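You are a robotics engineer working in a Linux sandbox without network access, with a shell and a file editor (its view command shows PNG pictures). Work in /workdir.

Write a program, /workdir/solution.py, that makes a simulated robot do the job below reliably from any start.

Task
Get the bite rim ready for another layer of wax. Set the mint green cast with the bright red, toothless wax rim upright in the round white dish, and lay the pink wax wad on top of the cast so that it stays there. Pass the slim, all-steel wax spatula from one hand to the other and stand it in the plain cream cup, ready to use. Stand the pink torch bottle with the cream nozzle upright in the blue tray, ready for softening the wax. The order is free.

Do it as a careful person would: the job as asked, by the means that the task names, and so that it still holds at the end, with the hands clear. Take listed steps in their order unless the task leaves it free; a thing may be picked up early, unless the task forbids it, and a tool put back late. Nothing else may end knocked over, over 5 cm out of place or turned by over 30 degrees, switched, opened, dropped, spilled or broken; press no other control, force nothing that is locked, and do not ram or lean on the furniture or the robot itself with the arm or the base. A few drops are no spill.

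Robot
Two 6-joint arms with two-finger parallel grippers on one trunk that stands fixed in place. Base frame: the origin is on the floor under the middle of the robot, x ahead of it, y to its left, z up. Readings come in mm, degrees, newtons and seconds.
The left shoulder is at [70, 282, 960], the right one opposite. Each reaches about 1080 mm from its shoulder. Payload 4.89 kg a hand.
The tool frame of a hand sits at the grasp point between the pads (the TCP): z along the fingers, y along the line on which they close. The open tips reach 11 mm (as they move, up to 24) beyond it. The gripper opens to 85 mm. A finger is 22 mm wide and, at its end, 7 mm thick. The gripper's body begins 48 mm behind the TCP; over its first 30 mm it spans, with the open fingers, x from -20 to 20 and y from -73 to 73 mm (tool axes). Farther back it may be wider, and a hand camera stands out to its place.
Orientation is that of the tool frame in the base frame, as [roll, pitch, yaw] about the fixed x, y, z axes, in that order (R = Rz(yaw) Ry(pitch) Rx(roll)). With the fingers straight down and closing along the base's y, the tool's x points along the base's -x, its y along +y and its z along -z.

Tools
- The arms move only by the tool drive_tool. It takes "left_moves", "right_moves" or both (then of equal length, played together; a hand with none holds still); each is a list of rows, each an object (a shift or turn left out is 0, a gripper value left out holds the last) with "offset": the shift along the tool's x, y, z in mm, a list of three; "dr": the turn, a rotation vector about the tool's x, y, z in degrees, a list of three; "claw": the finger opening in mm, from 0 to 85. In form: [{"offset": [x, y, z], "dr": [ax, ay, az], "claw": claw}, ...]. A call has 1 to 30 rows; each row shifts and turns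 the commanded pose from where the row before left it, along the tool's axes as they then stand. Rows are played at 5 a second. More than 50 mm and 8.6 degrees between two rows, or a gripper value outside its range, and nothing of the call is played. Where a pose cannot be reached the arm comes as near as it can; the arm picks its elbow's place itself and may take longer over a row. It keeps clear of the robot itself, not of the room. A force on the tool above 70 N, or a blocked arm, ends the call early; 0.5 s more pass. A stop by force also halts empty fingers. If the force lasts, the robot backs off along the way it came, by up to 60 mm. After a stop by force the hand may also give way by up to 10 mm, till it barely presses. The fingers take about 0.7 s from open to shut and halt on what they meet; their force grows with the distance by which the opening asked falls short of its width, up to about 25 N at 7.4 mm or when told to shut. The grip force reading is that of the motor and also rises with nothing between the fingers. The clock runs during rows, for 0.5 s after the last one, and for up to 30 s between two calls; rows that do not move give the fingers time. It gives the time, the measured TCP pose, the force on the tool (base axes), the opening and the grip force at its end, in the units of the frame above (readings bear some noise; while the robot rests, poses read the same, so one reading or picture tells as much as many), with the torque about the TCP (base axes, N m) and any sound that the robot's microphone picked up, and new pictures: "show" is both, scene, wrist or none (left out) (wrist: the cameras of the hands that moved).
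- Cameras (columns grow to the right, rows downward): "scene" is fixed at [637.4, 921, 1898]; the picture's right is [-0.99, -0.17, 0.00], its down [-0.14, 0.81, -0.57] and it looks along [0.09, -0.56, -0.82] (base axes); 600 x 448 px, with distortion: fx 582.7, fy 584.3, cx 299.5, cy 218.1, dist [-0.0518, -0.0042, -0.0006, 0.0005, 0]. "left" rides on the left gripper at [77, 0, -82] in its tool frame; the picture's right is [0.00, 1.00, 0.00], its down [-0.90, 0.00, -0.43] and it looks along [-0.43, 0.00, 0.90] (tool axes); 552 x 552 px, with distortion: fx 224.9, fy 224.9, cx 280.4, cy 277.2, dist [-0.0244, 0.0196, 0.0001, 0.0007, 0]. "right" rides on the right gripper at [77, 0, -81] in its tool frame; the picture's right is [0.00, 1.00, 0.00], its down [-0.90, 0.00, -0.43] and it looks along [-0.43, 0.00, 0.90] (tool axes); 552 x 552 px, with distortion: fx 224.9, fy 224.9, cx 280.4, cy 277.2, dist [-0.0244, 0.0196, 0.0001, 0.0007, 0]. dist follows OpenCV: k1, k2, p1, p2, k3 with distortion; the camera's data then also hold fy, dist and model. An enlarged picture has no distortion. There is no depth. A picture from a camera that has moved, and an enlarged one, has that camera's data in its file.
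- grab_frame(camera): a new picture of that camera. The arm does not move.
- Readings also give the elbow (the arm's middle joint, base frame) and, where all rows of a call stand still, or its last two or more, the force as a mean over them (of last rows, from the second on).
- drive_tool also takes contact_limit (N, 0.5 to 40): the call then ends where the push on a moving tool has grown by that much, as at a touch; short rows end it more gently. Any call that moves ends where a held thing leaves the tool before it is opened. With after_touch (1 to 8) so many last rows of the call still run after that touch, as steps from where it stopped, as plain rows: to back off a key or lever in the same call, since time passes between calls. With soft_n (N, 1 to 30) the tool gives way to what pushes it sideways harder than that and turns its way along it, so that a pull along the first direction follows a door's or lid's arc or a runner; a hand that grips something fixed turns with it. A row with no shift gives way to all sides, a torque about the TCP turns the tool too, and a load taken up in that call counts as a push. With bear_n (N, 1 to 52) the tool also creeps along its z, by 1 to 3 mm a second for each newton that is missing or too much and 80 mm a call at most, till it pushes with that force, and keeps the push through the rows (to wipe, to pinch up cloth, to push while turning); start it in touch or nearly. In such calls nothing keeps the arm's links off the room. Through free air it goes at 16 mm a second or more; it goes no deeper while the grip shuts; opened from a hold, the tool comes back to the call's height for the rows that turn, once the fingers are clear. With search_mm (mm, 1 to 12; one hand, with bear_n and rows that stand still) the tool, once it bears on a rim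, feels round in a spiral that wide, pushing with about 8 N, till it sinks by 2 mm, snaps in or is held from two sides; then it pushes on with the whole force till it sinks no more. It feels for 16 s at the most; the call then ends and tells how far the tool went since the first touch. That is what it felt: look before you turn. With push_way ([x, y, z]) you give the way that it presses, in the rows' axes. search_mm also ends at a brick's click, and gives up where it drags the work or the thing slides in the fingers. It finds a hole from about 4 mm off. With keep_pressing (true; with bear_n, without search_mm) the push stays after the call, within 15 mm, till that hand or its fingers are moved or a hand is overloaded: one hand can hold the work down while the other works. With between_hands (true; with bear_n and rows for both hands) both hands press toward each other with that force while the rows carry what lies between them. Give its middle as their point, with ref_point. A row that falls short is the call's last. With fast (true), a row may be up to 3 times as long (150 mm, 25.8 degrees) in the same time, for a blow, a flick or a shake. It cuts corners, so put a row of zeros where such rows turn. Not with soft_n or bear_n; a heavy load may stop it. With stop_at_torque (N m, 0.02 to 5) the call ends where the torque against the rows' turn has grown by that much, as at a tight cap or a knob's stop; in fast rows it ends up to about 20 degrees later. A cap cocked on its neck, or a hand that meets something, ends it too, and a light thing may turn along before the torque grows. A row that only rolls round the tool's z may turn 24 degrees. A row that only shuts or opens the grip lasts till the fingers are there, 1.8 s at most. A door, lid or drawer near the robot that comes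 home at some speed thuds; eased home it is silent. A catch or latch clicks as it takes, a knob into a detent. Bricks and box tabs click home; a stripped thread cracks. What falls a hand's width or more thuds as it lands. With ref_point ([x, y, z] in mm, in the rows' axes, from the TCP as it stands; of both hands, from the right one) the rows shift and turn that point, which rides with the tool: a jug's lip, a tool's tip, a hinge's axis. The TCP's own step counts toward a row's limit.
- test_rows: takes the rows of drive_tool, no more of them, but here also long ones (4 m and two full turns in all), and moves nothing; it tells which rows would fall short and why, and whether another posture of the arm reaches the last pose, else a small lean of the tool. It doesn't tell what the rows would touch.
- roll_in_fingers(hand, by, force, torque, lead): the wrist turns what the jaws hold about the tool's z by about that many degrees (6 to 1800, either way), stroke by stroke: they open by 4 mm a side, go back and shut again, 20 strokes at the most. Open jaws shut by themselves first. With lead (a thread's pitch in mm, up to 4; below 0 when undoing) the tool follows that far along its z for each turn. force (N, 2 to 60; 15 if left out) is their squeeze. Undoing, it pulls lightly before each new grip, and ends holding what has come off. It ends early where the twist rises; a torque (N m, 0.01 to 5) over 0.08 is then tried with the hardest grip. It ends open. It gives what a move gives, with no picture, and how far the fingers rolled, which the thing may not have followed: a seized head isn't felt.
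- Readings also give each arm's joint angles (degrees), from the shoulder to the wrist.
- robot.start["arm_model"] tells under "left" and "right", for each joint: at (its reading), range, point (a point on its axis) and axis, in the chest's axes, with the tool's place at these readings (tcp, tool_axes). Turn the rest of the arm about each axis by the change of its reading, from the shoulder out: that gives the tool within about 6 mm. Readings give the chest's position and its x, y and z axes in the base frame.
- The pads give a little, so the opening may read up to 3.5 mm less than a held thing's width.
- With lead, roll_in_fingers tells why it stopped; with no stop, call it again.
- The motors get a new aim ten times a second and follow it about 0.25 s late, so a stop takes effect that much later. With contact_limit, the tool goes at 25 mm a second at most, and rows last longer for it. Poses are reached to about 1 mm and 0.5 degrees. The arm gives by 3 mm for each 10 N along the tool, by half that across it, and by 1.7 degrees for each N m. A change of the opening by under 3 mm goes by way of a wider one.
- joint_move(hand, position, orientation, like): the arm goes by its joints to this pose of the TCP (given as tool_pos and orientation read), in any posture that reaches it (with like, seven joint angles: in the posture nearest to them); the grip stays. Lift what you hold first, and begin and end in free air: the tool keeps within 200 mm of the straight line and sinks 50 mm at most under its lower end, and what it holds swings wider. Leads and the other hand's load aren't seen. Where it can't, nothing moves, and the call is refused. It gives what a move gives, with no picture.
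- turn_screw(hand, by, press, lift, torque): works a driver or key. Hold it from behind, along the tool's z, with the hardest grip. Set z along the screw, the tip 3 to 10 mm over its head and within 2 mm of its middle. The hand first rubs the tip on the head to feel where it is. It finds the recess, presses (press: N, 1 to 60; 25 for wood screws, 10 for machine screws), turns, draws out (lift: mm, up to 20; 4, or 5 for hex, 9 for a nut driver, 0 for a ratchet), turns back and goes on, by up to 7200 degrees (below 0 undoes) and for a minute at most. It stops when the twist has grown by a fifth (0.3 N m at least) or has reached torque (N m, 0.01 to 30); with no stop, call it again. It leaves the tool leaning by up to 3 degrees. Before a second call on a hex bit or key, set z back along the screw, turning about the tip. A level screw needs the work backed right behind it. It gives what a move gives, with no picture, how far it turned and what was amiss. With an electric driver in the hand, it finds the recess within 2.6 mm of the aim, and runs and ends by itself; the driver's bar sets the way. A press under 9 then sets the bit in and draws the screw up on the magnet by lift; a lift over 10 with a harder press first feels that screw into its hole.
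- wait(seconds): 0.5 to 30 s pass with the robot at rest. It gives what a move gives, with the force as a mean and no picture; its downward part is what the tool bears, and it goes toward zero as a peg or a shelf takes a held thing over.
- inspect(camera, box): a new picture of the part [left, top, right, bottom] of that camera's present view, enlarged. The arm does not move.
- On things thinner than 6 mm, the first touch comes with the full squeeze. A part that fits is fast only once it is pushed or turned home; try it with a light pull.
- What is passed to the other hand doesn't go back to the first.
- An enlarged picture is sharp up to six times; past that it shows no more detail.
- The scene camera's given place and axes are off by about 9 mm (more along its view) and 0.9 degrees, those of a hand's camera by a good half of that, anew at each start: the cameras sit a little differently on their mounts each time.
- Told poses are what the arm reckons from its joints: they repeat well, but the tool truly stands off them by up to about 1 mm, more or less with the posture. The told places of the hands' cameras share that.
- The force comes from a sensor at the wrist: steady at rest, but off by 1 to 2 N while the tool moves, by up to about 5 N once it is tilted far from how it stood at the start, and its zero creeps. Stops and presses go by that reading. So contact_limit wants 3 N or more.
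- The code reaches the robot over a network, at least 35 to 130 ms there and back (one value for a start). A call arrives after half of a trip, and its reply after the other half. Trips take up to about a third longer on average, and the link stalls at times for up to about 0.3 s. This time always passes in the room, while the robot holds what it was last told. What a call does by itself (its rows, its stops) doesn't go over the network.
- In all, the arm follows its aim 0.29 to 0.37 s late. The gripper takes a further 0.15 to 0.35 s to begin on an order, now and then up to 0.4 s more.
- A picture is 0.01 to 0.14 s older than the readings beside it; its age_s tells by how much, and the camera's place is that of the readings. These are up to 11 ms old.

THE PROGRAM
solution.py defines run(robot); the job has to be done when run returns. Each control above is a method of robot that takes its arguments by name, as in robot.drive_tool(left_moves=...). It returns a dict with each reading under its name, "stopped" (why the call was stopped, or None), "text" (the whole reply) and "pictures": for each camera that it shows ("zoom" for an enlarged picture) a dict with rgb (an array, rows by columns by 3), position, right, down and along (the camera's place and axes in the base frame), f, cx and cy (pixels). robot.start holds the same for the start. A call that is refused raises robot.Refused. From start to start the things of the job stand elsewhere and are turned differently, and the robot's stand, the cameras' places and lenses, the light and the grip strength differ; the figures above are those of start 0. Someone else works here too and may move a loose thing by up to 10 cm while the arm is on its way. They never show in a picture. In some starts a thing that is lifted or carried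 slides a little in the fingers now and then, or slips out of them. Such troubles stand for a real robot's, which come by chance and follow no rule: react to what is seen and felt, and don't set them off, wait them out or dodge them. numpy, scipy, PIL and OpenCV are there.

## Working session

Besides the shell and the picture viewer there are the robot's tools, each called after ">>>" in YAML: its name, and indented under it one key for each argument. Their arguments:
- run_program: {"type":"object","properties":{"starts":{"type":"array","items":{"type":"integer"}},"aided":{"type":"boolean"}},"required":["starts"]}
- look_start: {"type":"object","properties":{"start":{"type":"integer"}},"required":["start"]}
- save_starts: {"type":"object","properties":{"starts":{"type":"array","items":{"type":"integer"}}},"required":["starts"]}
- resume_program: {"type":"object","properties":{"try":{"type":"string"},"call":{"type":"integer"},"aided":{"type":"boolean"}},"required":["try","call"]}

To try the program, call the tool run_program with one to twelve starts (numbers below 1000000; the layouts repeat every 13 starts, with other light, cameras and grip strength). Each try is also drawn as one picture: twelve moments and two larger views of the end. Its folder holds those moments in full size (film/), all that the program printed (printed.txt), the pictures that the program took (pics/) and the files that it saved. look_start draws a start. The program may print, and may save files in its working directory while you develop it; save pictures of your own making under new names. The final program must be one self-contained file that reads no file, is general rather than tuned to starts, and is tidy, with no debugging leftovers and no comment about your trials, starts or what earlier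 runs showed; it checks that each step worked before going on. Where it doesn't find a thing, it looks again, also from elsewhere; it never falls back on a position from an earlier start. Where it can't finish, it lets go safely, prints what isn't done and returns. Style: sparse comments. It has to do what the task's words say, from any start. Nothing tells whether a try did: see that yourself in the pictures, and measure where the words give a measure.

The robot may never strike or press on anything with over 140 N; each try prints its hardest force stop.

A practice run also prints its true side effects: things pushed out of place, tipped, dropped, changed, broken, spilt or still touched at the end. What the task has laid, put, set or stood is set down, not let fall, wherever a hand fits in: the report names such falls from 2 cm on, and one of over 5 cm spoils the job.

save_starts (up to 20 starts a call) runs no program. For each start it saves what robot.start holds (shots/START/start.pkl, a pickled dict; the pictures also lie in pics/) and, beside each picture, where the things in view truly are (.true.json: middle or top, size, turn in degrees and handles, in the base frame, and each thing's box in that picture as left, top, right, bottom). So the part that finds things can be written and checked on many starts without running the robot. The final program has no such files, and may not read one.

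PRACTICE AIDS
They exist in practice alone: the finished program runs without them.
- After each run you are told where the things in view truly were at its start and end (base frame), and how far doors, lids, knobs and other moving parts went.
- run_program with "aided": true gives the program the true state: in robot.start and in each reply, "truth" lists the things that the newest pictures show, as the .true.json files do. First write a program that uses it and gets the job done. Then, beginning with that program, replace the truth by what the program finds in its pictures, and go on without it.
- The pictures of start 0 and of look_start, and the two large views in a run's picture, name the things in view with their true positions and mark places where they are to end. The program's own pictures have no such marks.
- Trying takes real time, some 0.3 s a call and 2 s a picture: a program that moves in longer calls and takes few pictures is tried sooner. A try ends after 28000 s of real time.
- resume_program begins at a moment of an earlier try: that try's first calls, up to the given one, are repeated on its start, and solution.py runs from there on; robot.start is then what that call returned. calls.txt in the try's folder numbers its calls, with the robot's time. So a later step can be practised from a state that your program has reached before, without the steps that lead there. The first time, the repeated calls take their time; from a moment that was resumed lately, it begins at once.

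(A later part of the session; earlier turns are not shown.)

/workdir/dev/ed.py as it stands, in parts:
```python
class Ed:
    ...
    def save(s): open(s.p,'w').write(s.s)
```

>>> run_program:
  starts: [322764,226149,777260,339902,170786,87626,386666,373251,957862,577093,110069,977287]
  aided: false

```text
start 322764: the program ran to its end; ended at 216 s after 146 calls; force stops 0; side effects: none; picture: runs/025_start322764/film.png
truly, at the start (base frame, mm): mint cast with wax rim middle [892.0, 110.0, 766.0], turned 91.0 degrees; white plastic dish middle [738.0, -51.0, 758.0], turned 146.0 degrees; steel wax spatula middle [934.0, -54.0, 754.0], turned -98.0 degrees; instrument cup middle [932.0, 310.0, 798.0], turned -179.0 degrees; alcohol torch bottle middle [770.0, -180.0, 807.0], turned -90.0 degrees; finished tray top [778.0, 438.0, 754.0], turned -95.0 degrees; pink wax wad middle [626.0, -101.0, 760.0], turned -95.0 degrees; torch head middle [770.0, -181.0, 828.0], turned -90.0 degrees
truly, at the end (base frame, mm): mint cast with wax rim middle [737.0, -57.0, 769.0], turned 89.0 degrees; white plastic dish middle [738.0, -52.0, 758.0], turned 146.0 degrees; steel wax spatula middle [909.0, 309.0, 834.0], turned 3.0 degrees; instrument cup middle [932.0, 310.0, 798.0], turned -179.0 degrees; alcohol torch bottle middle [776.0, 437.0, 811.0], turned -84.0 degrees; finished tray top [778.0, 438.0, 754.0], turned -95.0 degrees; pink wax wad middle [732.0, -56.0, 779.0], turned -90.0 degrees; torch head middle [777.0, 436.0, 832.0], turned -84.0 degrees; blue job tray middle [778.0, 438.0, 765.0], turned -95.0 degrees
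truly, parts that move: tooth case lid turns from 0 (shut) to 150 (open) degrees: -0 at the start, -0 to -0 on the way, -0 at the end; tooth case lid turns from 0 (shut) to 150 (open) degrees: -0 at the start, -0 to -0 on the way, -0 at the end; tooth case lid turns from 0 (shut) to 150 (open) degrees: -0 at the start, -0 to -0 on the way, -0 at the end; tooth case lid turns from 0 (shut) to 150 (open) degrees: -0 at the start, -0 to -0 on the way, -0 at the end; tooth case lid turns from 0 (shut) to 150 (open) degrees: -0 at the start, -0 to -0 on the way, -0 at the end; tooth case lid turns from 0 (shut) to 150 (open) degrees: -0 at the start, -0 to -0 on the way, -0 at the end; tooth case lid turns from 0 (shut) to 150 (open) degrees: -0 at the start, -0 to -0 on the way, -0 at the end

start 226149: the program ran to its end; ended at 212 s after 144 calls; force stops 0; side effects: none; picture: runs/025_start226149/film.png
truly, at the start (base frame, mm): mint cast with wax rim middle [842.0, 174.0, 766.0], turned -19.0 degrees; white plastic dish middle [678.0, 60.0, 758.0], turned -166.0 degrees; steel wax spatula middle [875.0, -119.0, 754.0], turned -85.0 degrees; instrument cup middle [833.0, 371.0, 798.0], turned 156.0 degrees; alcohol torch bottle middle [720.0, -180.0, 807.0], turned -90.0 degrees; finished tray top [628.0, 303.0, 754.0], turned 68.0 degrees; pink wax wad middle [616.0, -71.0, 760.0], turned 60.0 degrees; torch head middle [720.0, -181.0, 828.0], turned -90.0 degrees; blue job tray middle [628.0, 303.0, 765.0], turned 68.0 degrees; white note middle [991.0, -138.0, 1012.0], turned -90.0 degrees
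truly, at the end (base frame, mm): mint cast with wax rim middle [677.0, 59.0, 769.0], turned -19.0 degrees; white plastic dish middle [678.0, 59.0, 758.0], turned -166.0 degrees; steel wax spatula middle [811.0, 371.0, 832.0], turned -4.0 degrees; instrument cup middle [833.0, 371.0, 798.0], turned 156.0 degrees; alcohol torch bottle middle [629.0, 302.0, 811.0], turned -90.0 degrees; finished tray top [628.0, 303.0, 754.0], turned 68.0 degrees; pink wax wad middle [678.0, 65.0, 779.0], turned -14.0 degrees; torch head middle [629.0, 301.0, 832.0], turned -90.0 degrees; blue job tray middle [628.0, 303.0, 765.0], turned 68.0 degrees
truly, parts that move: tooth case lid turns from 0 (shut) to 150 (open) degrees: -0 at the start, -0 to -0 on the way, -0 at the end; tooth case lid turns from 0 (shut) to 150 (open) degrees: -0 at the start, -0 to -0 on the way, -0 at the end; tooth case lid turns from 0 (shut) to 150 (open) degrees: -0 at the start, -0 to -0 on the way, -0 at the end; tooth case lid turns from 0 (shut) to 150 (open) degrees: -0 at the start, -0 to -0 on the way, -0 at the end; tooth case lid turns from 0 (shut) to 150 (open) degrees: -0 at the start, -0 to -0 on the way, -0 at the end; tooth case lid turns from 0 (shut) to 150 (open) degrees: -0 at the start, -0 to -0 on the way, -0 at the end; tooth case lid turns from 0 (shut) to 150 (open) degrees: -0 at the start, -0 to -0 on the way, -0 at the end; tooth case lid turns from 0 (shut) to 150 (open) degrees: -0 at the start, -0 to -0 on the way, -0 at the end

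start 777260: the program ran to its end; ended at 223 s after 145 calls; force stops 0; side effects: none; picture: runs/025_start777260/film.png
truly, at the start (base frame, mm): mint cast with wax rim middle [827.0, 171.0, 766.0], turned 20.0 degrees; white plastic dish middle [518.0, 51.0, 758.0], turned -7.0 degrees; steel wax spatula middle [800.0, -53.0, 754.0], turned -79.0 degrees; instrument cup middle [795.0, 423.0, 798.0], turned -171.0 degrees; alcohol torch bottle middle [670.0, -130.0, 807.0], turned -90.0 degrees; finished tray top [577.0, 403.0, 754.0], turned -51.0 degrees; pink wax wad middle [722.0, 34.0, 760.0], turned 113.0 degrees; torch head middle [670.0, -131.0, 828.0], turned -90.0 degrees; yellow note middle [942.0, 318.0, 1027.0], turned -90.0 degrees; blue job tray middle [577.0, 403.0, 765.0], turned -51.0 degrees; white note middle [941.0, -87.0, 1012.0], turned -90.0 degrees; beige note middle [943.0, 203.0, 1012.0], turned -90.0 degrees; cream note middle [935.0, 122.0, 1012.0], turned -90.0 degrees
truly, at the end (base frame, mm): mint cast with wax rim middle [517.0, 52.0, 769.0], turned 21.0 degrees; white plastic dish middle [518.0, 51.0, 758.0], turned -7.0 degrees; steel wax spatula middle [774.0, 422.0, 832.0], turned 4.0 degrees; instrument cup middle [795.0, 423.0, 798.0], turned -171.0 degrees; alcohol torch bottle middle [579.0, 402.0, 811.0], turned -90.0 degrees; finished tray top [577.0, 403.0, 754.0], turned -51.0 degrees; pink wax wad middle [513.0, 59.0, 778.0], turned 29.0 degrees; torch head middle [579.0, 401.0, 832.0], turned -90.0 degrees; blue job tray middle [577.0, 403.0, 765.0], turned -51.0 degrees; yellow note middle [942.0, 318.0, 1027.0], turned -90.0 degrees
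truly, parts that move: tooth case lid turns from 0 (shut) to 150 (open) degrees: -0 at the start, -0 to -0 on the way, -0 at the end; tooth case lid turns from 0 (shut) to 150 (open) degrees: -0 at the start, -0 to -0 on the way, -0 at the end; tooth case lid turns from 0 (shut) to 150 (open) degrees: -0 at the start, -0 to -0 on the way, -0 at the end; tooth case lid turns from 0 (shut) to 150 (open) degrees: -0 at the start, -0 to -0 on the way, -0 at the end; tooth case lid turns from 0 (shut) to 150 (open) degrees: -0 at the start, -0 to -0 on the way, -0 at the end; tooth case lid turns from 0 (shut) to 150 (open) degrees: -0 at the start, -0 to -0 on the way, -0 at the end

start 339902: the program ran to its end; ended at 233 s after 155 calls; force stops 0; side effects: none; picture: runs/025_start339902/film.png
truly, at the start (base frame, mm): mint cast with wax rim middle [862.0, 56.0, 766.0], turned -12.0 degrees; white plastic dish middle [517.0, -292.0, 758.0], turned -96.0 degrees; steel wax spatula middle [809.0, -211.0, 754.0], turned -117.0 degrees; instrument cup middle [864.0, 160.0, 798.0], turned 62.0 degrees; alcohol torch bottle middle [670.0, -330.0, 807.0], turned -90.0 degrees; finished tray top [622.0, 289.0, 754.0], turned -101.0 degrees; pink wax wad middle [763.0, -359.0, 760.0], turned 60.0 degrees; torch head middle [670.0, -331.0, 828.0], turned -90.0 degrees; white note middle [941.0, -287.0, 1012.0], turned -90.0 degrees; blue job tray middle [622.0, 289.0, 765.0], turned -101.0 degrees; yellow note middle [942.0, 118.0, 1027.0], turned -90.0 degrees; tooth case lid middle [976.0, -415.0, 811.0], turned to -0.0 degrees (shut 0.0, open 150.0); tooth case lid middle [966.0, -441.0, 795.0], turned to -0.0 degrees (shut 0.0, open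 150.0); tooth case middle [976.0, -415.0, 803.0], turned -175.0 degrees; tooth case lid middle [972.0, -462.0, 795.0], turned to 0.0 degrees (shut 0.0, open 150.0); tooth case lid middle [981.0, -392.0, 811.0], turned to -0.0 degrees (shut 0.0, open 150.0)
truly, at the end (base frame, mm): mint cast with wax rim middle [519.0, -289.0, 769.0], turned -14.0 degrees; white plastic dish middle [517.0, -292.0, 758.0], turned -96.0 degrees; steel wax spatula middle [842.0, 162.0, 833.0], turned 3.0 degrees; instrument cup middle [864.0, 160.0, 798.0], turned 62.0 degrees; alcohol torch bottle middle [620.0, 290.0, 811.0], turned -98.0 degrees; finished tray top [622.0, 289.0, 754.0], turned -101.0 degrees; pink wax wad middle [519.0, -284.0, 779.0], turned -10.0 degrees; torch head middle [620.0, 289.0, 832.0], turned -98.0 degrees; blue job tray middle [622.0, 289.0, 765.0], turned -101.0 degrees; white note middle [941.0, -287.0, 1012.0], turned -90.0 degrees
truly, parts that move: tooth case lid turns from 0 (shut) to 150 (open) degrees: -0 at the start, -0 to -0 on the way, -0 at the end; tooth case lid turns from 0 (shut) to 150 (open) degrees: -0 at the start, -0 to -0 on the way, -0 at the end; tooth case lid turns from 0 (shut) to 150 (open) degrees: 0 at the start, 0 to 0 on the way, 0 at the end; tooth case lid turns from 0 (shut) to 150 (open) degrees: -0 at the start, -0 to -0 on the way, -0 at the end; tooth case lid turns from 0 (shut) to 150 (open) degrees: -0 at the start, -0 to -0 on the way, -0 at the end; tooth case lid turns from 0 (shut) to 150 (open) degrees: -0 at the start, -0 to -0 on the way, -0 at the end; tooth case lid turns from 0 (shut) to 150 (open) degrees: -0 at the start, -0 to -0 on the way, -0 at the end; tooth case lid turns from 0 (shut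) to 150 (open) degrees: -0 at the start, -0 to -0 on the way, -0 at the end
wad: the wad is not where it was last seen

start 170786: the program ran to its end; ended at 212 s after 146 calls; force stops 0; side effects: none; picture: runs/025_start170786/film.png
truly, at the start (base frame, mm): mint cast with wax rim middle [891.0, 216.0, 766.0], turned -107.0 degrees; white plastic dish middle [721.0, 145.0, 758.0], turned -74.0 degrees; steel wax spatula middle [882.0, -26.0, 754.0], turned 92.0 degrees; instrument cup middle [918.0, 431.0, 798.0], turned -112.0 degrees; alcohol torch bottle middle [770.0, -130.0, 807.0], turned -90.0 degrees; finished tray top [740.0, 419.0, 754.0], turned -57.0 degrees; pink wax wad middle [600.0, 104.0, 760.0], turned 21.0 degrees; torch head middle [770.0, -131.0, 828.0], turned -90.0 degrees
truly, at the end (base frame, mm): mint cast with wax rim middle [722.0, 144.0, 769.0], turned -111.0 degrees; white plastic dish middle [721.0, 145.0, 758.0], turned -74.0 degrees; steel wax spatula middle [903.0, 432.0, 826.0], turned 178.0 degrees; instrument cup middle [918.0, 431.0, 798.0], turned -112.0 degrees; alcohol torch bottle middle [741.0, 419.0, 811.0], turned -89.0 degrees; finished tray top [740.0, 419.0, 754.0], turned -57.0 degrees; pink wax wad middle [728.0, 141.0, 779.0], turned 64.0 degrees; torch head middle [741.0, 418.0, 832.0], turned -89.0 degrees; blue job tray middle [740.0, 419.0, 765.0], turned -57.0 degrees
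truly, parts that move: tooth case lid turns from 0 (shut) to 150 (open) degrees: -0 at the start, -0 to -0 on the way, -0 at the end; tooth case lid turns from 0 (shut) to 150 (open) degrees: -0 at the start, -0 to -0 on the way, -0 at the end; tooth case lid turns from 0 (shut) to 150 (open) degrees: -0 at the start, -0 to -0 on the way, -0 at the end; tooth case lid turns from 0 (shut) to 150 (open) degrees: -0 at the start, -0 to -0 on the way, -0 at the end; tooth case lid turns from 0 (shut) to 150 (open) degrees: -0 at the start, -0 to -0 on the way, -0 at the end; tooth case lid turns from 0 (shut) to 150 (open) degrees: -0 at the start, -0 to -0 on the way, -0 at the end; tooth case lid turns from 0 (shut) to 150 (open) degrees: -0 at the start, -0 to -0 on the way, -0 at the end

start 87626: the program ran to its end; ended at 244 s after 164 calls; force stops 0; side effects: none; picture: runs/025_start87626/film.png
truly, at the start (base frame, mm): mint cast with wax rim middle [787.0, 204.0, 766.0], turned -88.0 degrees; white plastic dish middle [527.0, 8.0, 758.0], turned -128.0 degrees; steel wax spatula middle [738.0, -69.0, 754.0], turned 83.0 degrees; instrument cup middle [749.0, 384.0, 798.0], turned 141.0 degrees; alcohol torch bottle middle [620.0, -180.0, 807.0], turned -90.0 degrees; finished tray top [561.0, 304.0, 754.0], turned -47.0 degrees; pink wax wad middle [527.0, -150.0, 760.0], turned 114.0 degrees; torch head middle [620.0, -181.0, 828.0], turned -90.0 degrees; blue job tray middle [561.0, 304.0, 765.0], turned -47.0 degrees; white note middle [891.0, -137.0, 1012.0], turned -90.0 degrees; yellow note middle [892.0, 268.0, 1027.0], turned -90.0 degrees; beige note middle [893.0, 153.0, 1012.0], turned -90.0 degrees; cream note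 middle [885.0, 72.0, 1012.0], turned -90.0 degrees
truly, at the end (base frame, mm): mint cast with wax rim middle [528.0, 9.0, 769.0], turned -90.0 degrees; white plastic dish middle [526.0, 8.0, 758.0], turned -128.0 degrees; steel wax spatula middle [728.0, 386.0, 832.0], turned 179.0 degrees; instrument cup middle [749.0, 384.0, 798.0], turned 141.0 degrees; alcohol torch bottle middle [561.0, 304.0, 811.0], turned -92.0 degrees; finished tray top [561.0, 304.0, 754.0], turned -47.0 degrees; pink wax wad middle [533.0, 9.0, 779.0], turned 94.0 degrees; torch head middle [561.0, 303.0, 832.0], turned -92.0 degrees; blue job tray middle [561.0, 304.0, 765.0], turned -47.0 degrees; yellow note middle [892.0, 268.0, 1027.0], turned -90.0 degrees; beige note middle [893.0, 153.0, 1012.0], turned -90.0 degrees; white note middle [891.0, -137.0, 1012.0], turned -90.0 degrees; black phone middle [913.0, 420.0, 829.0], turned -46.0 degrees
truly, parts that move: tooth case lid turns from 0 (shut) to 150 (open) degrees: -0 at the start, -0 to -0 on the way, -0 at the end; tooth case lid turns from 0 (shut) to 150 (open) degrees: -0 at the start, -0 to -0 on the way, -0 at the end; tooth case lid turns from 0 (shut) to 150 (open) degrees: -0 at the start, -0 to -0 on the way, -0 at the end; tooth case lid turns from 0 (shut) to 150 (open) degrees: -0 at the start, -0 to -0 on the way, -0 at the end; tooth case lid turns from 0 (shut) to 150 (open) degrees: -0 at the start, -0 to -0 on the way, -0 at the end; tooth case lid turns from 0 (shut) to 150 (open) degrees: -0 at the start, -0 to -0 on the way, -0 at the end; tooth case lid turns from 0 (shut) to 150 (open) degrees: -0 at the start, -0 to -0 on the way, -0 at the end
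torch: the torch does not sit in the fingers as it was taken

start 386666: the program ran to its end; ended at 222 s after 154 calls; force stops 0; side effects: none; picture: runs/025_start386666/film.png
truly, at the start (base frame, mm): mint cast with wax rim middle [887.0, 22.0, 766.0], turned -106.0 degrees; white plastic dish middle [632.0, -99.0, 758.0], turned -49.0 degrees; steel wax spatula middle [827.0, -226.0, 754.0], turned 94.0 degrees; instrument cup middle [792.0, 187.0, 798.0], turned -140.0 degrees; alcohol torch bottle middle [670.0, -330.0, 807.0], turned -90.0 degrees; finished tray top [588.0, 95.0, 754.0], turned 137.0 degrees; pink wax wad middle [626.0, -227.0, 760.0], turned 14.0 degrees; torch head middle [670.0, -331.0, 828.0], turned -90.0 degrees; white note middle [941.0, -287.0, 1012.0], turned -90.0 degrees; blue job tray middle [588.0, 95.0, 765.0], turned 137.0 degrees; yellow note middle [942.0, 118.0, 1027.0], turned -90.0 degrees
truly, at the end (base frame, mm): mint cast with wax rim middle [634.0, -101.0, 769.0], turned -105.0 degrees; white plastic dish middle [632.0, -99.0, 758.0], turned -48.0 degrees; steel wax spatula middle [771.0, 186.0, 832.0], turned 179.0 degrees; instrument cup middle [792.0, 187.0, 798.0], turned -140.0 degrees; alcohol torch bottle middle [589.0, 96.0, 811.0], turned -91.0 degrees; finished tray top [588.0, 95.0, 754.0], turned 137.0 degrees; pink wax wad middle [639.0, -104.0, 779.0], turned 75.0 degrees; torch head middle [589.0, 95.0, 832.0], turned -91.0 degrees; white note middle [941.0, -287.0, 1012.0], turned -90.0 degrees; blue job tray middle [588.0, 95.0, 765.0], turned 137.0 degrees
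truly, parts that move: tooth case lid turns from 0 (shut) to 150 (open) degrees: -0 at the start, -0 to -0 on the way, -0 at the end; tooth case lid turns from 0 (shut) to 150 (open) degrees: -0 at the start, -0 to -0 on the way, -0 at the end; tooth case lid turns from 0 (shut) to 150 (open) degrees: -0 at the start, -0 to -0 on the way, -0 at the end; tooth case lid turns from 0 (shut) to 150 (open) degrees: -0 at the start, -0 to -0 on the way, -0 at the end; tooth case lid turns from 0 (shut) to 150 (open) degrees: -0 at the start, -0 to -0 on the way, -0 at the end; tooth case lid turns from 0 (shut) to 150 (open) degrees: -0 at the start, -0 to -0 on the way, -0 at the end; tooth case lid turns from 0 (shut) to 150 (open) degrees: -0 at the start, -0 to -0 on the way, -0 at the end; tooth case lid turns from 0 (shut) to 150 (open) degrees: -0 at the start, -0 to -0 on the way, -0 at the end
wad: the wad is not where it was last seen

start 373251: the program ran to its end; ended at 220 s after 143 calls; force stops 0; side effects: none; picture: runs/025_start373251/film.png
truly, at the start (base frame, mm): mint cast with wax rim middle [950.0, 223.0, 766.0], turned 13.0 degrees; white plastic dish middle [671.0, 110.0, 758.0], turned 92.0 degrees; steel wax spatula middle [922.0, -79.0, 754.0], turned 106.0 degrees; instrument cup middle [907.0, 458.0, 798.0], turned 71.0 degrees; alcohol torch bottle middle [770.0, -130.0, 807.0], turned -90.0 degrees; finished tray top [731.0, 428.0, 754.0], turned -74.0 degrees; pink wax wad middle [766.0, 29.0, 760.0], turned -176.0 degrees; blue job tray middle [731.0, 428.0, 765.0], turned -74.0 degrees; torch head middle [770.0, -131.0, 828.0], turned -90.0 degrees; yellow note middle [1042.0, 318.0, 1027.0], turned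 -90.0 degrees
truly, at the end (base frame, mm): mint cast with wax rim middle [670.0, 111.0, 769.0], turned 12.0 degrees; white plastic dish middle [671.0, 110.0, 758.0], turned 92.0 degrees; steel wax spatula middle [892.0, 460.0, 826.0], turned 177.0 degrees; instrument cup middle [907.0, 458.0, 798.0], turned 71.0 degrees; alcohol torch bottle middle [732.0, 430.0, 811.0], turned -89.0 degrees; finished tray top [731.0, 428.0, 754.0], turned -74.0 degrees; pink wax wad middle [670.0, 117.0, 779.0], turned -168.0 degrees; torch head middle [732.0, 429.0, 832.0], turned -89.0 degrees; blue job tray middle [731.0, 428.0, 765.0], turned -74.0 degrees
truly, parts that move: tooth case lid turns from 0 (shut) to 150 (open) degrees: -0 at the start, -0 to -0 on the way, -0 at the end; tooth case lid turns from 0 (shut) to 150 (open) degrees: -0 at the start, -0 to -0 on the way, -0 at the end; tooth case lid turns from 0 (shut) to 150 (open) degrees: -0 at the start, -0 to -0 on the way, -0 at the end; tooth case lid turns from 0 (shut) to 150 (open) degrees: -0 at the start, -0 to -0 on the way, -0 at the end; tooth case lid turns from 0 (shut) to 150 (open) degrees: -0 at the start, -0 to -0 on the way, -0 at the end; tooth case lid turns from 0 (shut) to 150 (open) degrees: -0 at the start, -0 to -0 on the way, -0 at the end

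start 957862: the program ran to its end; ended at 216 s after 147 calls; force stops 0; side effects: none; picture: runs/025_start957862/film.png
truly, at the start (base frame, mm): mint cast with wax rim middle [890.0, 85.0, 766.0], turned -159.0 degrees; white plastic dish middle [620.0, -134.0, 758.0], turned 123.0 degrees; steel wax spatula middle [862.0, -140.0, 754.0], turned -93.0 degrees; instrument cup middle [876.0, 240.0, 798.0], turned -16.0 degrees; alcohol torch bottle middle [720.0, -280.0, 807.0], turned -90.0 degrees; finished tray top [706.0, 186.0, 754.0], turned -46.0 degrees; pink wax wad middle [843.0, -325.0, 760.0], turned 105.0 degrees; torch head middle [720.0, -281.0, 828.0], turned -90.0 degrees; blue job tray middle [706.0, 186.0, 765.0], turned -46.0 degrees; beige note middle [993.0, 53.0, 1012.0], turned -90.0 degrees
truly, at the end (base frame, mm): mint cast with wax rim middle [620.0, -133.0, 769.0], turned -160.0 degrees; white plastic dish middle [620.0, -134.0, 758.0], turned 123.0 degrees; steel wax spatula middle [855.0, 241.0, 832.0], turned 2.0 degrees; instrument cup middle [876.0, 240.0, 798.0], turned -16.0 degrees; alcohol torch bottle middle [706.0, 187.0, 811.0], turned -90.0 degrees; finished tray top [706.0, 186.0, 754.0], turned -46.0 degrees; pink wax wad middle [620.0, -134.0, 784.0], turned 20.0 degrees; torch head middle [706.0, 186.0, 832.0], turned -90.0 degrees; blue job tray middle [706.0, 186.0, 765.0], turned -46.0 degrees
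truly, parts that move: tooth case lid turns from 0 (shut) to 150 (open) degrees: -0 at the start, -0 to -0 on the way, -0 at the end; tooth case lid turns from 0 (shut) to 150 (open) degrees: -0 at the start, -0 to -0 on the way, -0 at the end; tooth case lid turns from 0 (shut) to 150 (open) degrees: -0 at the start, -0 to -0 on the way, -0 at the end; tooth case lid turns from 0 (shut) to 150 (open) degrees: -0 at the start, -0 to -0 on the way, -0 at the end; tooth case lid turns from 0 (shut) to 150 (open) degrees: -0 at the start, -0 to -0 on the way, -0 at the end; tooth case lid turns from 0 (shut) to 150 (open) degrees: -0 at the start, -0 to -0 on the way, -0 at the end; tooth case lid turns from 0 (shut) to 150 (open) degrees: -0 at the start, -0 to -0 on the way, -0 at the end; tooth case lid turns from 0 (shut) to 150 (open) degrees: -0 at the start, -0 to -0 on the way, -0 at the end

start 577093: the program ran to its end; ended at 261 s after 177 calls; force stops 0; side effects: none; picture: runs/025_start577093/film.png
truly, at the start (base frame, mm): mint cast with wax rim middle [943.0, 52.0, 766.0], turned 165.0 degrees; white plastic dish middle [695.0, -12.0, 758.0], turned 57.0 degrees; steel wax spatula middle [959.0, -153.0, 754.0], turned 65.0 degrees; instrument cup middle [967.0, 349.0, 798.0], turned 165.0 degrees; alcohol torch bottle middle [820.0, -230.0, 807.0], turned -90.0 degrees; finished tray top [769.0, 334.0, 754.0], turned 132.0 degrees; pink wax wad middle [816.0, -127.0, 760.0], turned -59.0 degrees; torch head middle [820.0, -231.0, 828.0], turned -90.0 degrees
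truly, at the end (base frame, mm): mint cast with wax rim middle [696.0, -12.0, 769.0], turned 160.0 degrees; white plastic dish middle [695.0, -12.0, 758.0], turned 57.0 degrees; steel wax spatula middle [945.0, 349.0, 833.0], turned -178.0 degrees; instrument cup middle [967.0, 349.0, 798.0], turned 165.0 degrees; alcohol torch bottle middle [766.0, 335.0, 811.0], turned -83.0 degrees; finished tray top [769.0, 334.0, 754.0], turned 132.0 degrees; pink wax wad middle [694.0, -17.0, 779.0], turned -18.0 degrees; torch head middle [766.0, 334.0, 832.0], turned -83.0 degrees; blue job tray middle [769.0, 334.0, 765.0], turned 132.0 degrees
truly, parts that move: tooth case lid turns from 0 (shut) to 150 (open) degrees: -0 at the start, -0 to -0 on the way, -0 at the end; tooth case lid turns from 0 (shut) to 150 (open) degrees: -0 at the start, -0 to -0 on the way, -0 at the end; tooth case lid turns from 0 (shut) to 150 (open) degrees: -0 at the start, -0 to -0 on the way, -0 at the end; tooth case lid turns from 0 (shut) to 150 (open) degrees: -0 at the start, -0 to -0 on the way, -0 at the end; tooth case lid turns from 0 (shut) to 150 (open) degrees: -0 at the start, -0 to -0 on the way, -0 at the end; tooth case lid turns from 0 (shut) to 150 (open) degrees: -0 at the start, -0 to -0 on the way, -0 at the end; lighter button slides from 0 (shut) to 4 (open) mm: -0 at the start, -0 to -0 on the way, -0 at the end
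torch: the torch does not sit in the fingers as it was taken
wad: the wad slipped from the right hand

start 110069: the program ran to its end; ended at 226 s after 145 calls; force stops 0; side effects: none; picture: runs/025_start110069/film.png
truly, at the start (base frame, mm): mint cast with wax rim middle [781.0, 163.0, 766.0], turned -110.0 degrees; white plastic dish middle [632.0, -6.0, 758.0], turned 120.0 degrees; steel wax spatula middle [777.0, -126.0, 754.0], turned 94.0 degrees; instrument cup middle [794.0, 308.0, 798.0], turned -116.0 degrees; alcohol torch bottle middle [620.0, -230.0, 807.0], turned -90.0 degrees; finished tray top [591.0, 214.0, 754.0], turned 114.0 degrees; pink wax wad middle [477.0, -81.0, 760.0], turned 159.0 degrees; torch head middle [620.0, -231.0, 828.0], turned -90.0 degrees; white note middle [891.0, -187.0, 1012.0], turned -90.0 degrees; blue job tray middle [591.0, 214.0, 765.0], turned 114.0 degrees; yellow note middle [892.0, 218.0, 1027.0], turned -90.0 degrees; beige note middle [893.0, 103.0, 1012.0], turned -90.0 degrees; cream note middle [885.0, 22.0, 1012.0], turned -90.0 degrees
truly, at the end (base frame, mm): mint cast with wax rim middle [631.0, -6.0, 769.0], turned -111.0 degrees; white plastic dish middle [631.0, -6.0, 758.0], turned 120.0 degrees; steel wax spatula middle [772.0, 308.0, 833.0], turned -180.0 degrees; instrument cup middle [794.0, 308.0, 798.0], turned -116.0 degrees; alcohol torch bottle middle [587.0, 212.0, 811.0], turned -96.0 degrees; finished tray top [591.0, 214.0, 754.0], turned 114.0 degrees; pink wax wad middle [636.0, -8.0, 779.0], turned 73.0 degrees; torch head middle [587.0, 211.0, 832.0], turned -96.0 degrees; blue job tray middle [591.0, 214.0, 765.0], turned 114.0 degrees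; yellow note middle [892.0, 218.0, 1027.0], turned -90.0 degrees; white note middle [891.0, -187.0, 1012.0], turned -90.0 degrees; black phone middle [913.0, 370.0, 829.0], turned -46.0 degrees
truly, parts that move: tooth case lid turns from 0 (shut) to 150 (open) degrees: -0 at the start, -0 to -0 on the way, -0 at the end; tooth case lid turns from 0 (shut) to 150 (open) degrees: -0 at the start, -0 to -0 on the way, -0 at the end; tooth case lid turns from 0 (shut) to 150 (open) degrees: -0 at the start, -0 to -0 on the way, -0 at the end; tooth case lid turns from 0 (shut) to 150 (open) degrees: -0 at the start, -0 to -0 on the way, -0 at the end; tooth case lid turns from 0 (shut) to 150 (open) degrees: -0 at the start, -0 to -0 on the way, -0 at the end; tooth case lid turns from 0 (shut) to 150 (open) degrees: -0 at the start, -0 to -0 on the way, -0 at the end; tooth case lid turns from 0 (shut) to 150 (open) degrees: -0 at the start, -0 to -0 on the way, -0 at the end; tooth case lid turns from 0 (shut) to 150 (open) degrees: -0 at the start, -0 to -0 on the way, -0 at the end

start 977287: the program ran to its end; ended at 216 s after 145 calls; force stops 0; side effects: none; picture: runs/025_start977287/film.png
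truly, at the start (base frame, mm): mint cast with wax rim middle [830.0, 53.0, 766.0], turned 116.0 degrees; white plastic dish middle [705.0, -82.0, 758.0], turned 177.0 degrees; steel wax spatula middle [794.0, -163.0, 754.0], turned -88.0 degrees; instrument cup middle [800.0, 246.0, 798.0], turned -117.0 degrees; alcohol torch bottle middle [670.0, -330.0, 807.0], turned -90.0 degrees; finished tray top [611.0, 81.0, 754.0], turned -33.0 degrees; pink wax wad middle [686.0, -241.0, 760.0], turned 86.0 degrees; torch head middle [670.0, -331.0, 828.0], turned -90.0 degrees; white note middle [941.0, -287.0, 1012.0], turned -90.0 degrees; blue job tray middle [611.0, 81.0, 765.0], turned -33.0 degrees; wax sheet box middle [1050.0, -350.0, 1101.0], turned -87.0 degrees; wax sheet box middle [1050.0, -350.0, 1073.0], turned -90.0 degrees; yellow note middle [942.0, 118.0, 1027.0], turned -90.0 degrees
truly, at the end (base frame, mm): mint cast with wax rim middle [703.0, -80.0, 769.0], turned 119.0 degrees; white plastic dish middle [705.0, -82.0, 758.0], turned 177.0 degrees; steel wax spatula middle [778.0, 246.0, 833.0], turned 0.0 degrees; instrument cup middle [800.0, 246.0, 798.0], turned -117.0 degrees; alcohol torch bottle middle [612.0, 82.0, 811.0], turned -89.0 degrees; finished tray top [611.0, 81.0, 754.0], turned -33.0 degrees; pink wax wad middle [698.0, -84.0, 778.0], turned 131.0 degrees; torch head middle [612.0, 81.0, 832.0], turned -89.0 degrees; white note middle [941.0, -287.0, 1012.0], turned -90.0 degrees
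truly, parts that move: tooth case lid turns from 0 (shut) to 150 (open) degrees: -0 at the start, -0 to -0 on the way, -0 at the end; tooth case lid turns from 0 (shut) to 150 (open) degrees: -0 at the start, -0 to -0 on the way, -0 at the end; tooth case lid turns from 0 (shut) to 150 (open) degrees: -0 at the start, -0 to -0 on the way, -0 at the end; tooth case lid turns from 0 (shut) to 150 (open) degrees: -0 at the start, -0 to -0 on the way, -0 at the end; tooth case lid turns from 0 (shut) to 150 (open) degrees: -0 at the start, -0 to -0 on the way, -0 at the end; tooth case lid turns from 0 (shut) to 150 (open) degrees: -0 at the start, -0 to -0 on the way, -0 at the end; tooth case lid turns from 0 (shut) to 150 (open) degrees: -0 at the start, -0 to -0 on the way, -0 at the end; tooth case lid turns from 0 (shut) to 150 (open) degrees: -0 at the start, -0 to -0 on the way, -0 at the end
```

View /workdir/runs/025_start577093/film.png

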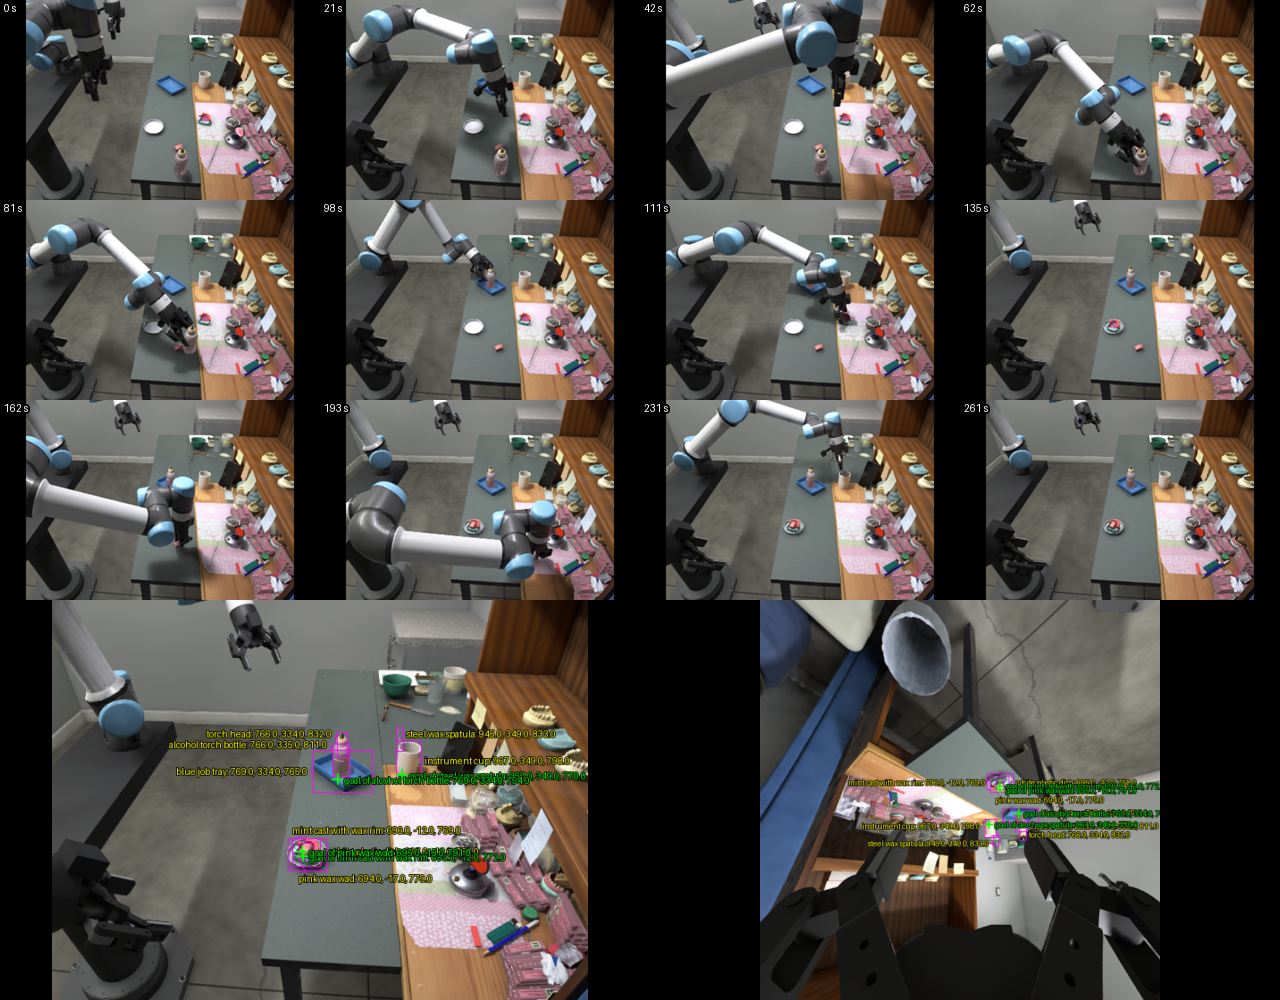

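```bash
cd /workdir && ls runs/025_start957862/pics | tail -30; for d in runs/025_*; do echo "$d: $(cat $d/printed.txt | tr '\n' '|')"; done
```

```text
122_zoom.json
122_zoom.png
123_zoom.json
123_zoom.png
126_zoom.json
126_zoom.png
128_zoom.json
128_zoom.png
148_zoom.json
148_zoom.png
157_zoom.json
157_zoom.png
158_zoom.json
158_zoom.png
160_zoom.json
160_zoom.png
161_zoom.json
161_zoom.png
165_zoom.json
165_zoom.png
166_zoom.json
166_zoom.png
168_zoom.json
168_zoom.png
169_zoom.json
169_zoom.png
172_zoom.json
172_zoom.png
173_zoom.json
173_zoom.png
runs/025_start110069: 
runs/025_start170786: 
runs/025_start226149: 
runs/025_start322764: 
runs/025_start339902: wad: the wad is not where it was last seen|
runs/025_start373251: 
runs/025_start386666: wad: the wad is not where it was last seen|
runs/025_start577093: torch: the torch does not sit in the fingers as it was taken|wad: the wad slipped from the right hand|
runs/025_start777260: 
runs/025_start87626: torch: the torch does not sit in the fingers as it was taken|
runs/025_start957862: 
runs/025_start977287: 
```

```bash
cd /workdir && python3 -c "
from PIL import Image
ims=[Image.open(f'runs/025_start957862/pics/{n}_zoom.png').convert('RGB').resize((400,400)) for n in (165,166,168,169,172,173)]
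m=Image.new('RGB',(1200,800))
for i,im in enumerate(ims): m.paste(im,(400*(i%3),400*(i//3)))
m.save('/tmp/end957862.png')"; cmp solution.py runs/025_start957862/solution.py && echo same
```

```text
same
```

View /tmp/end957862.png

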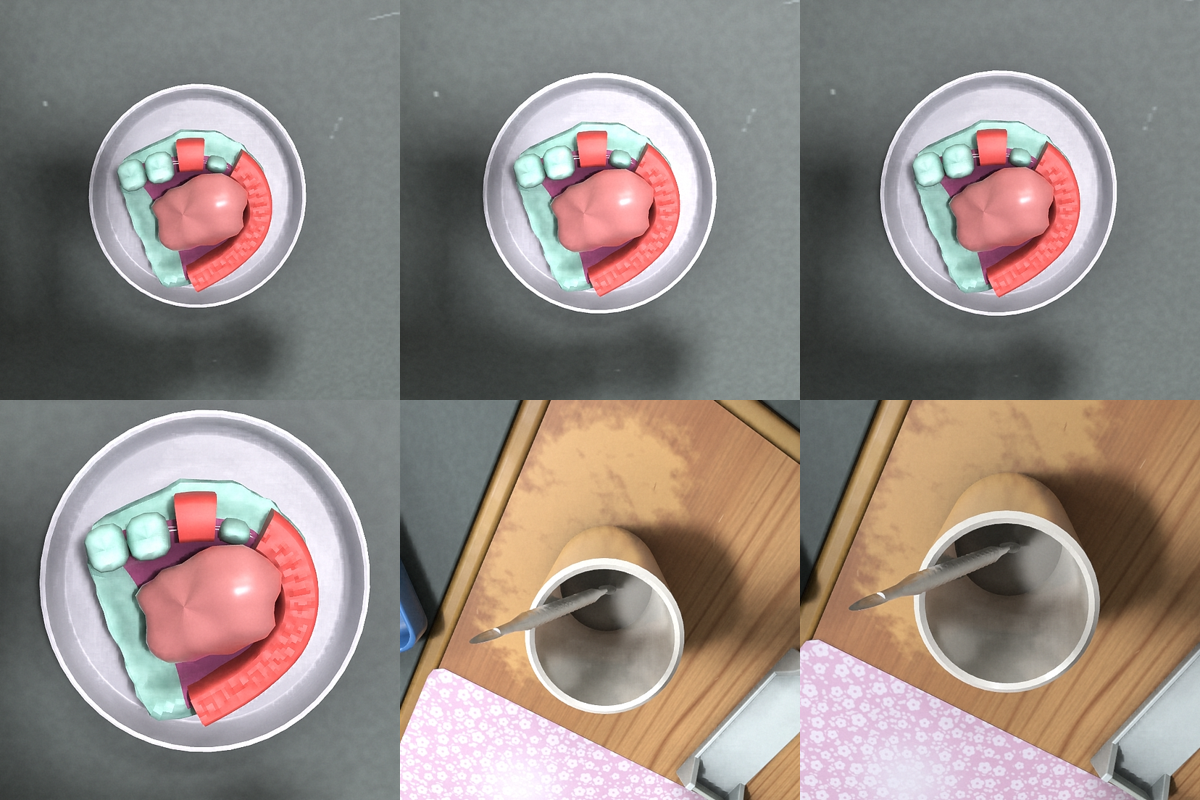

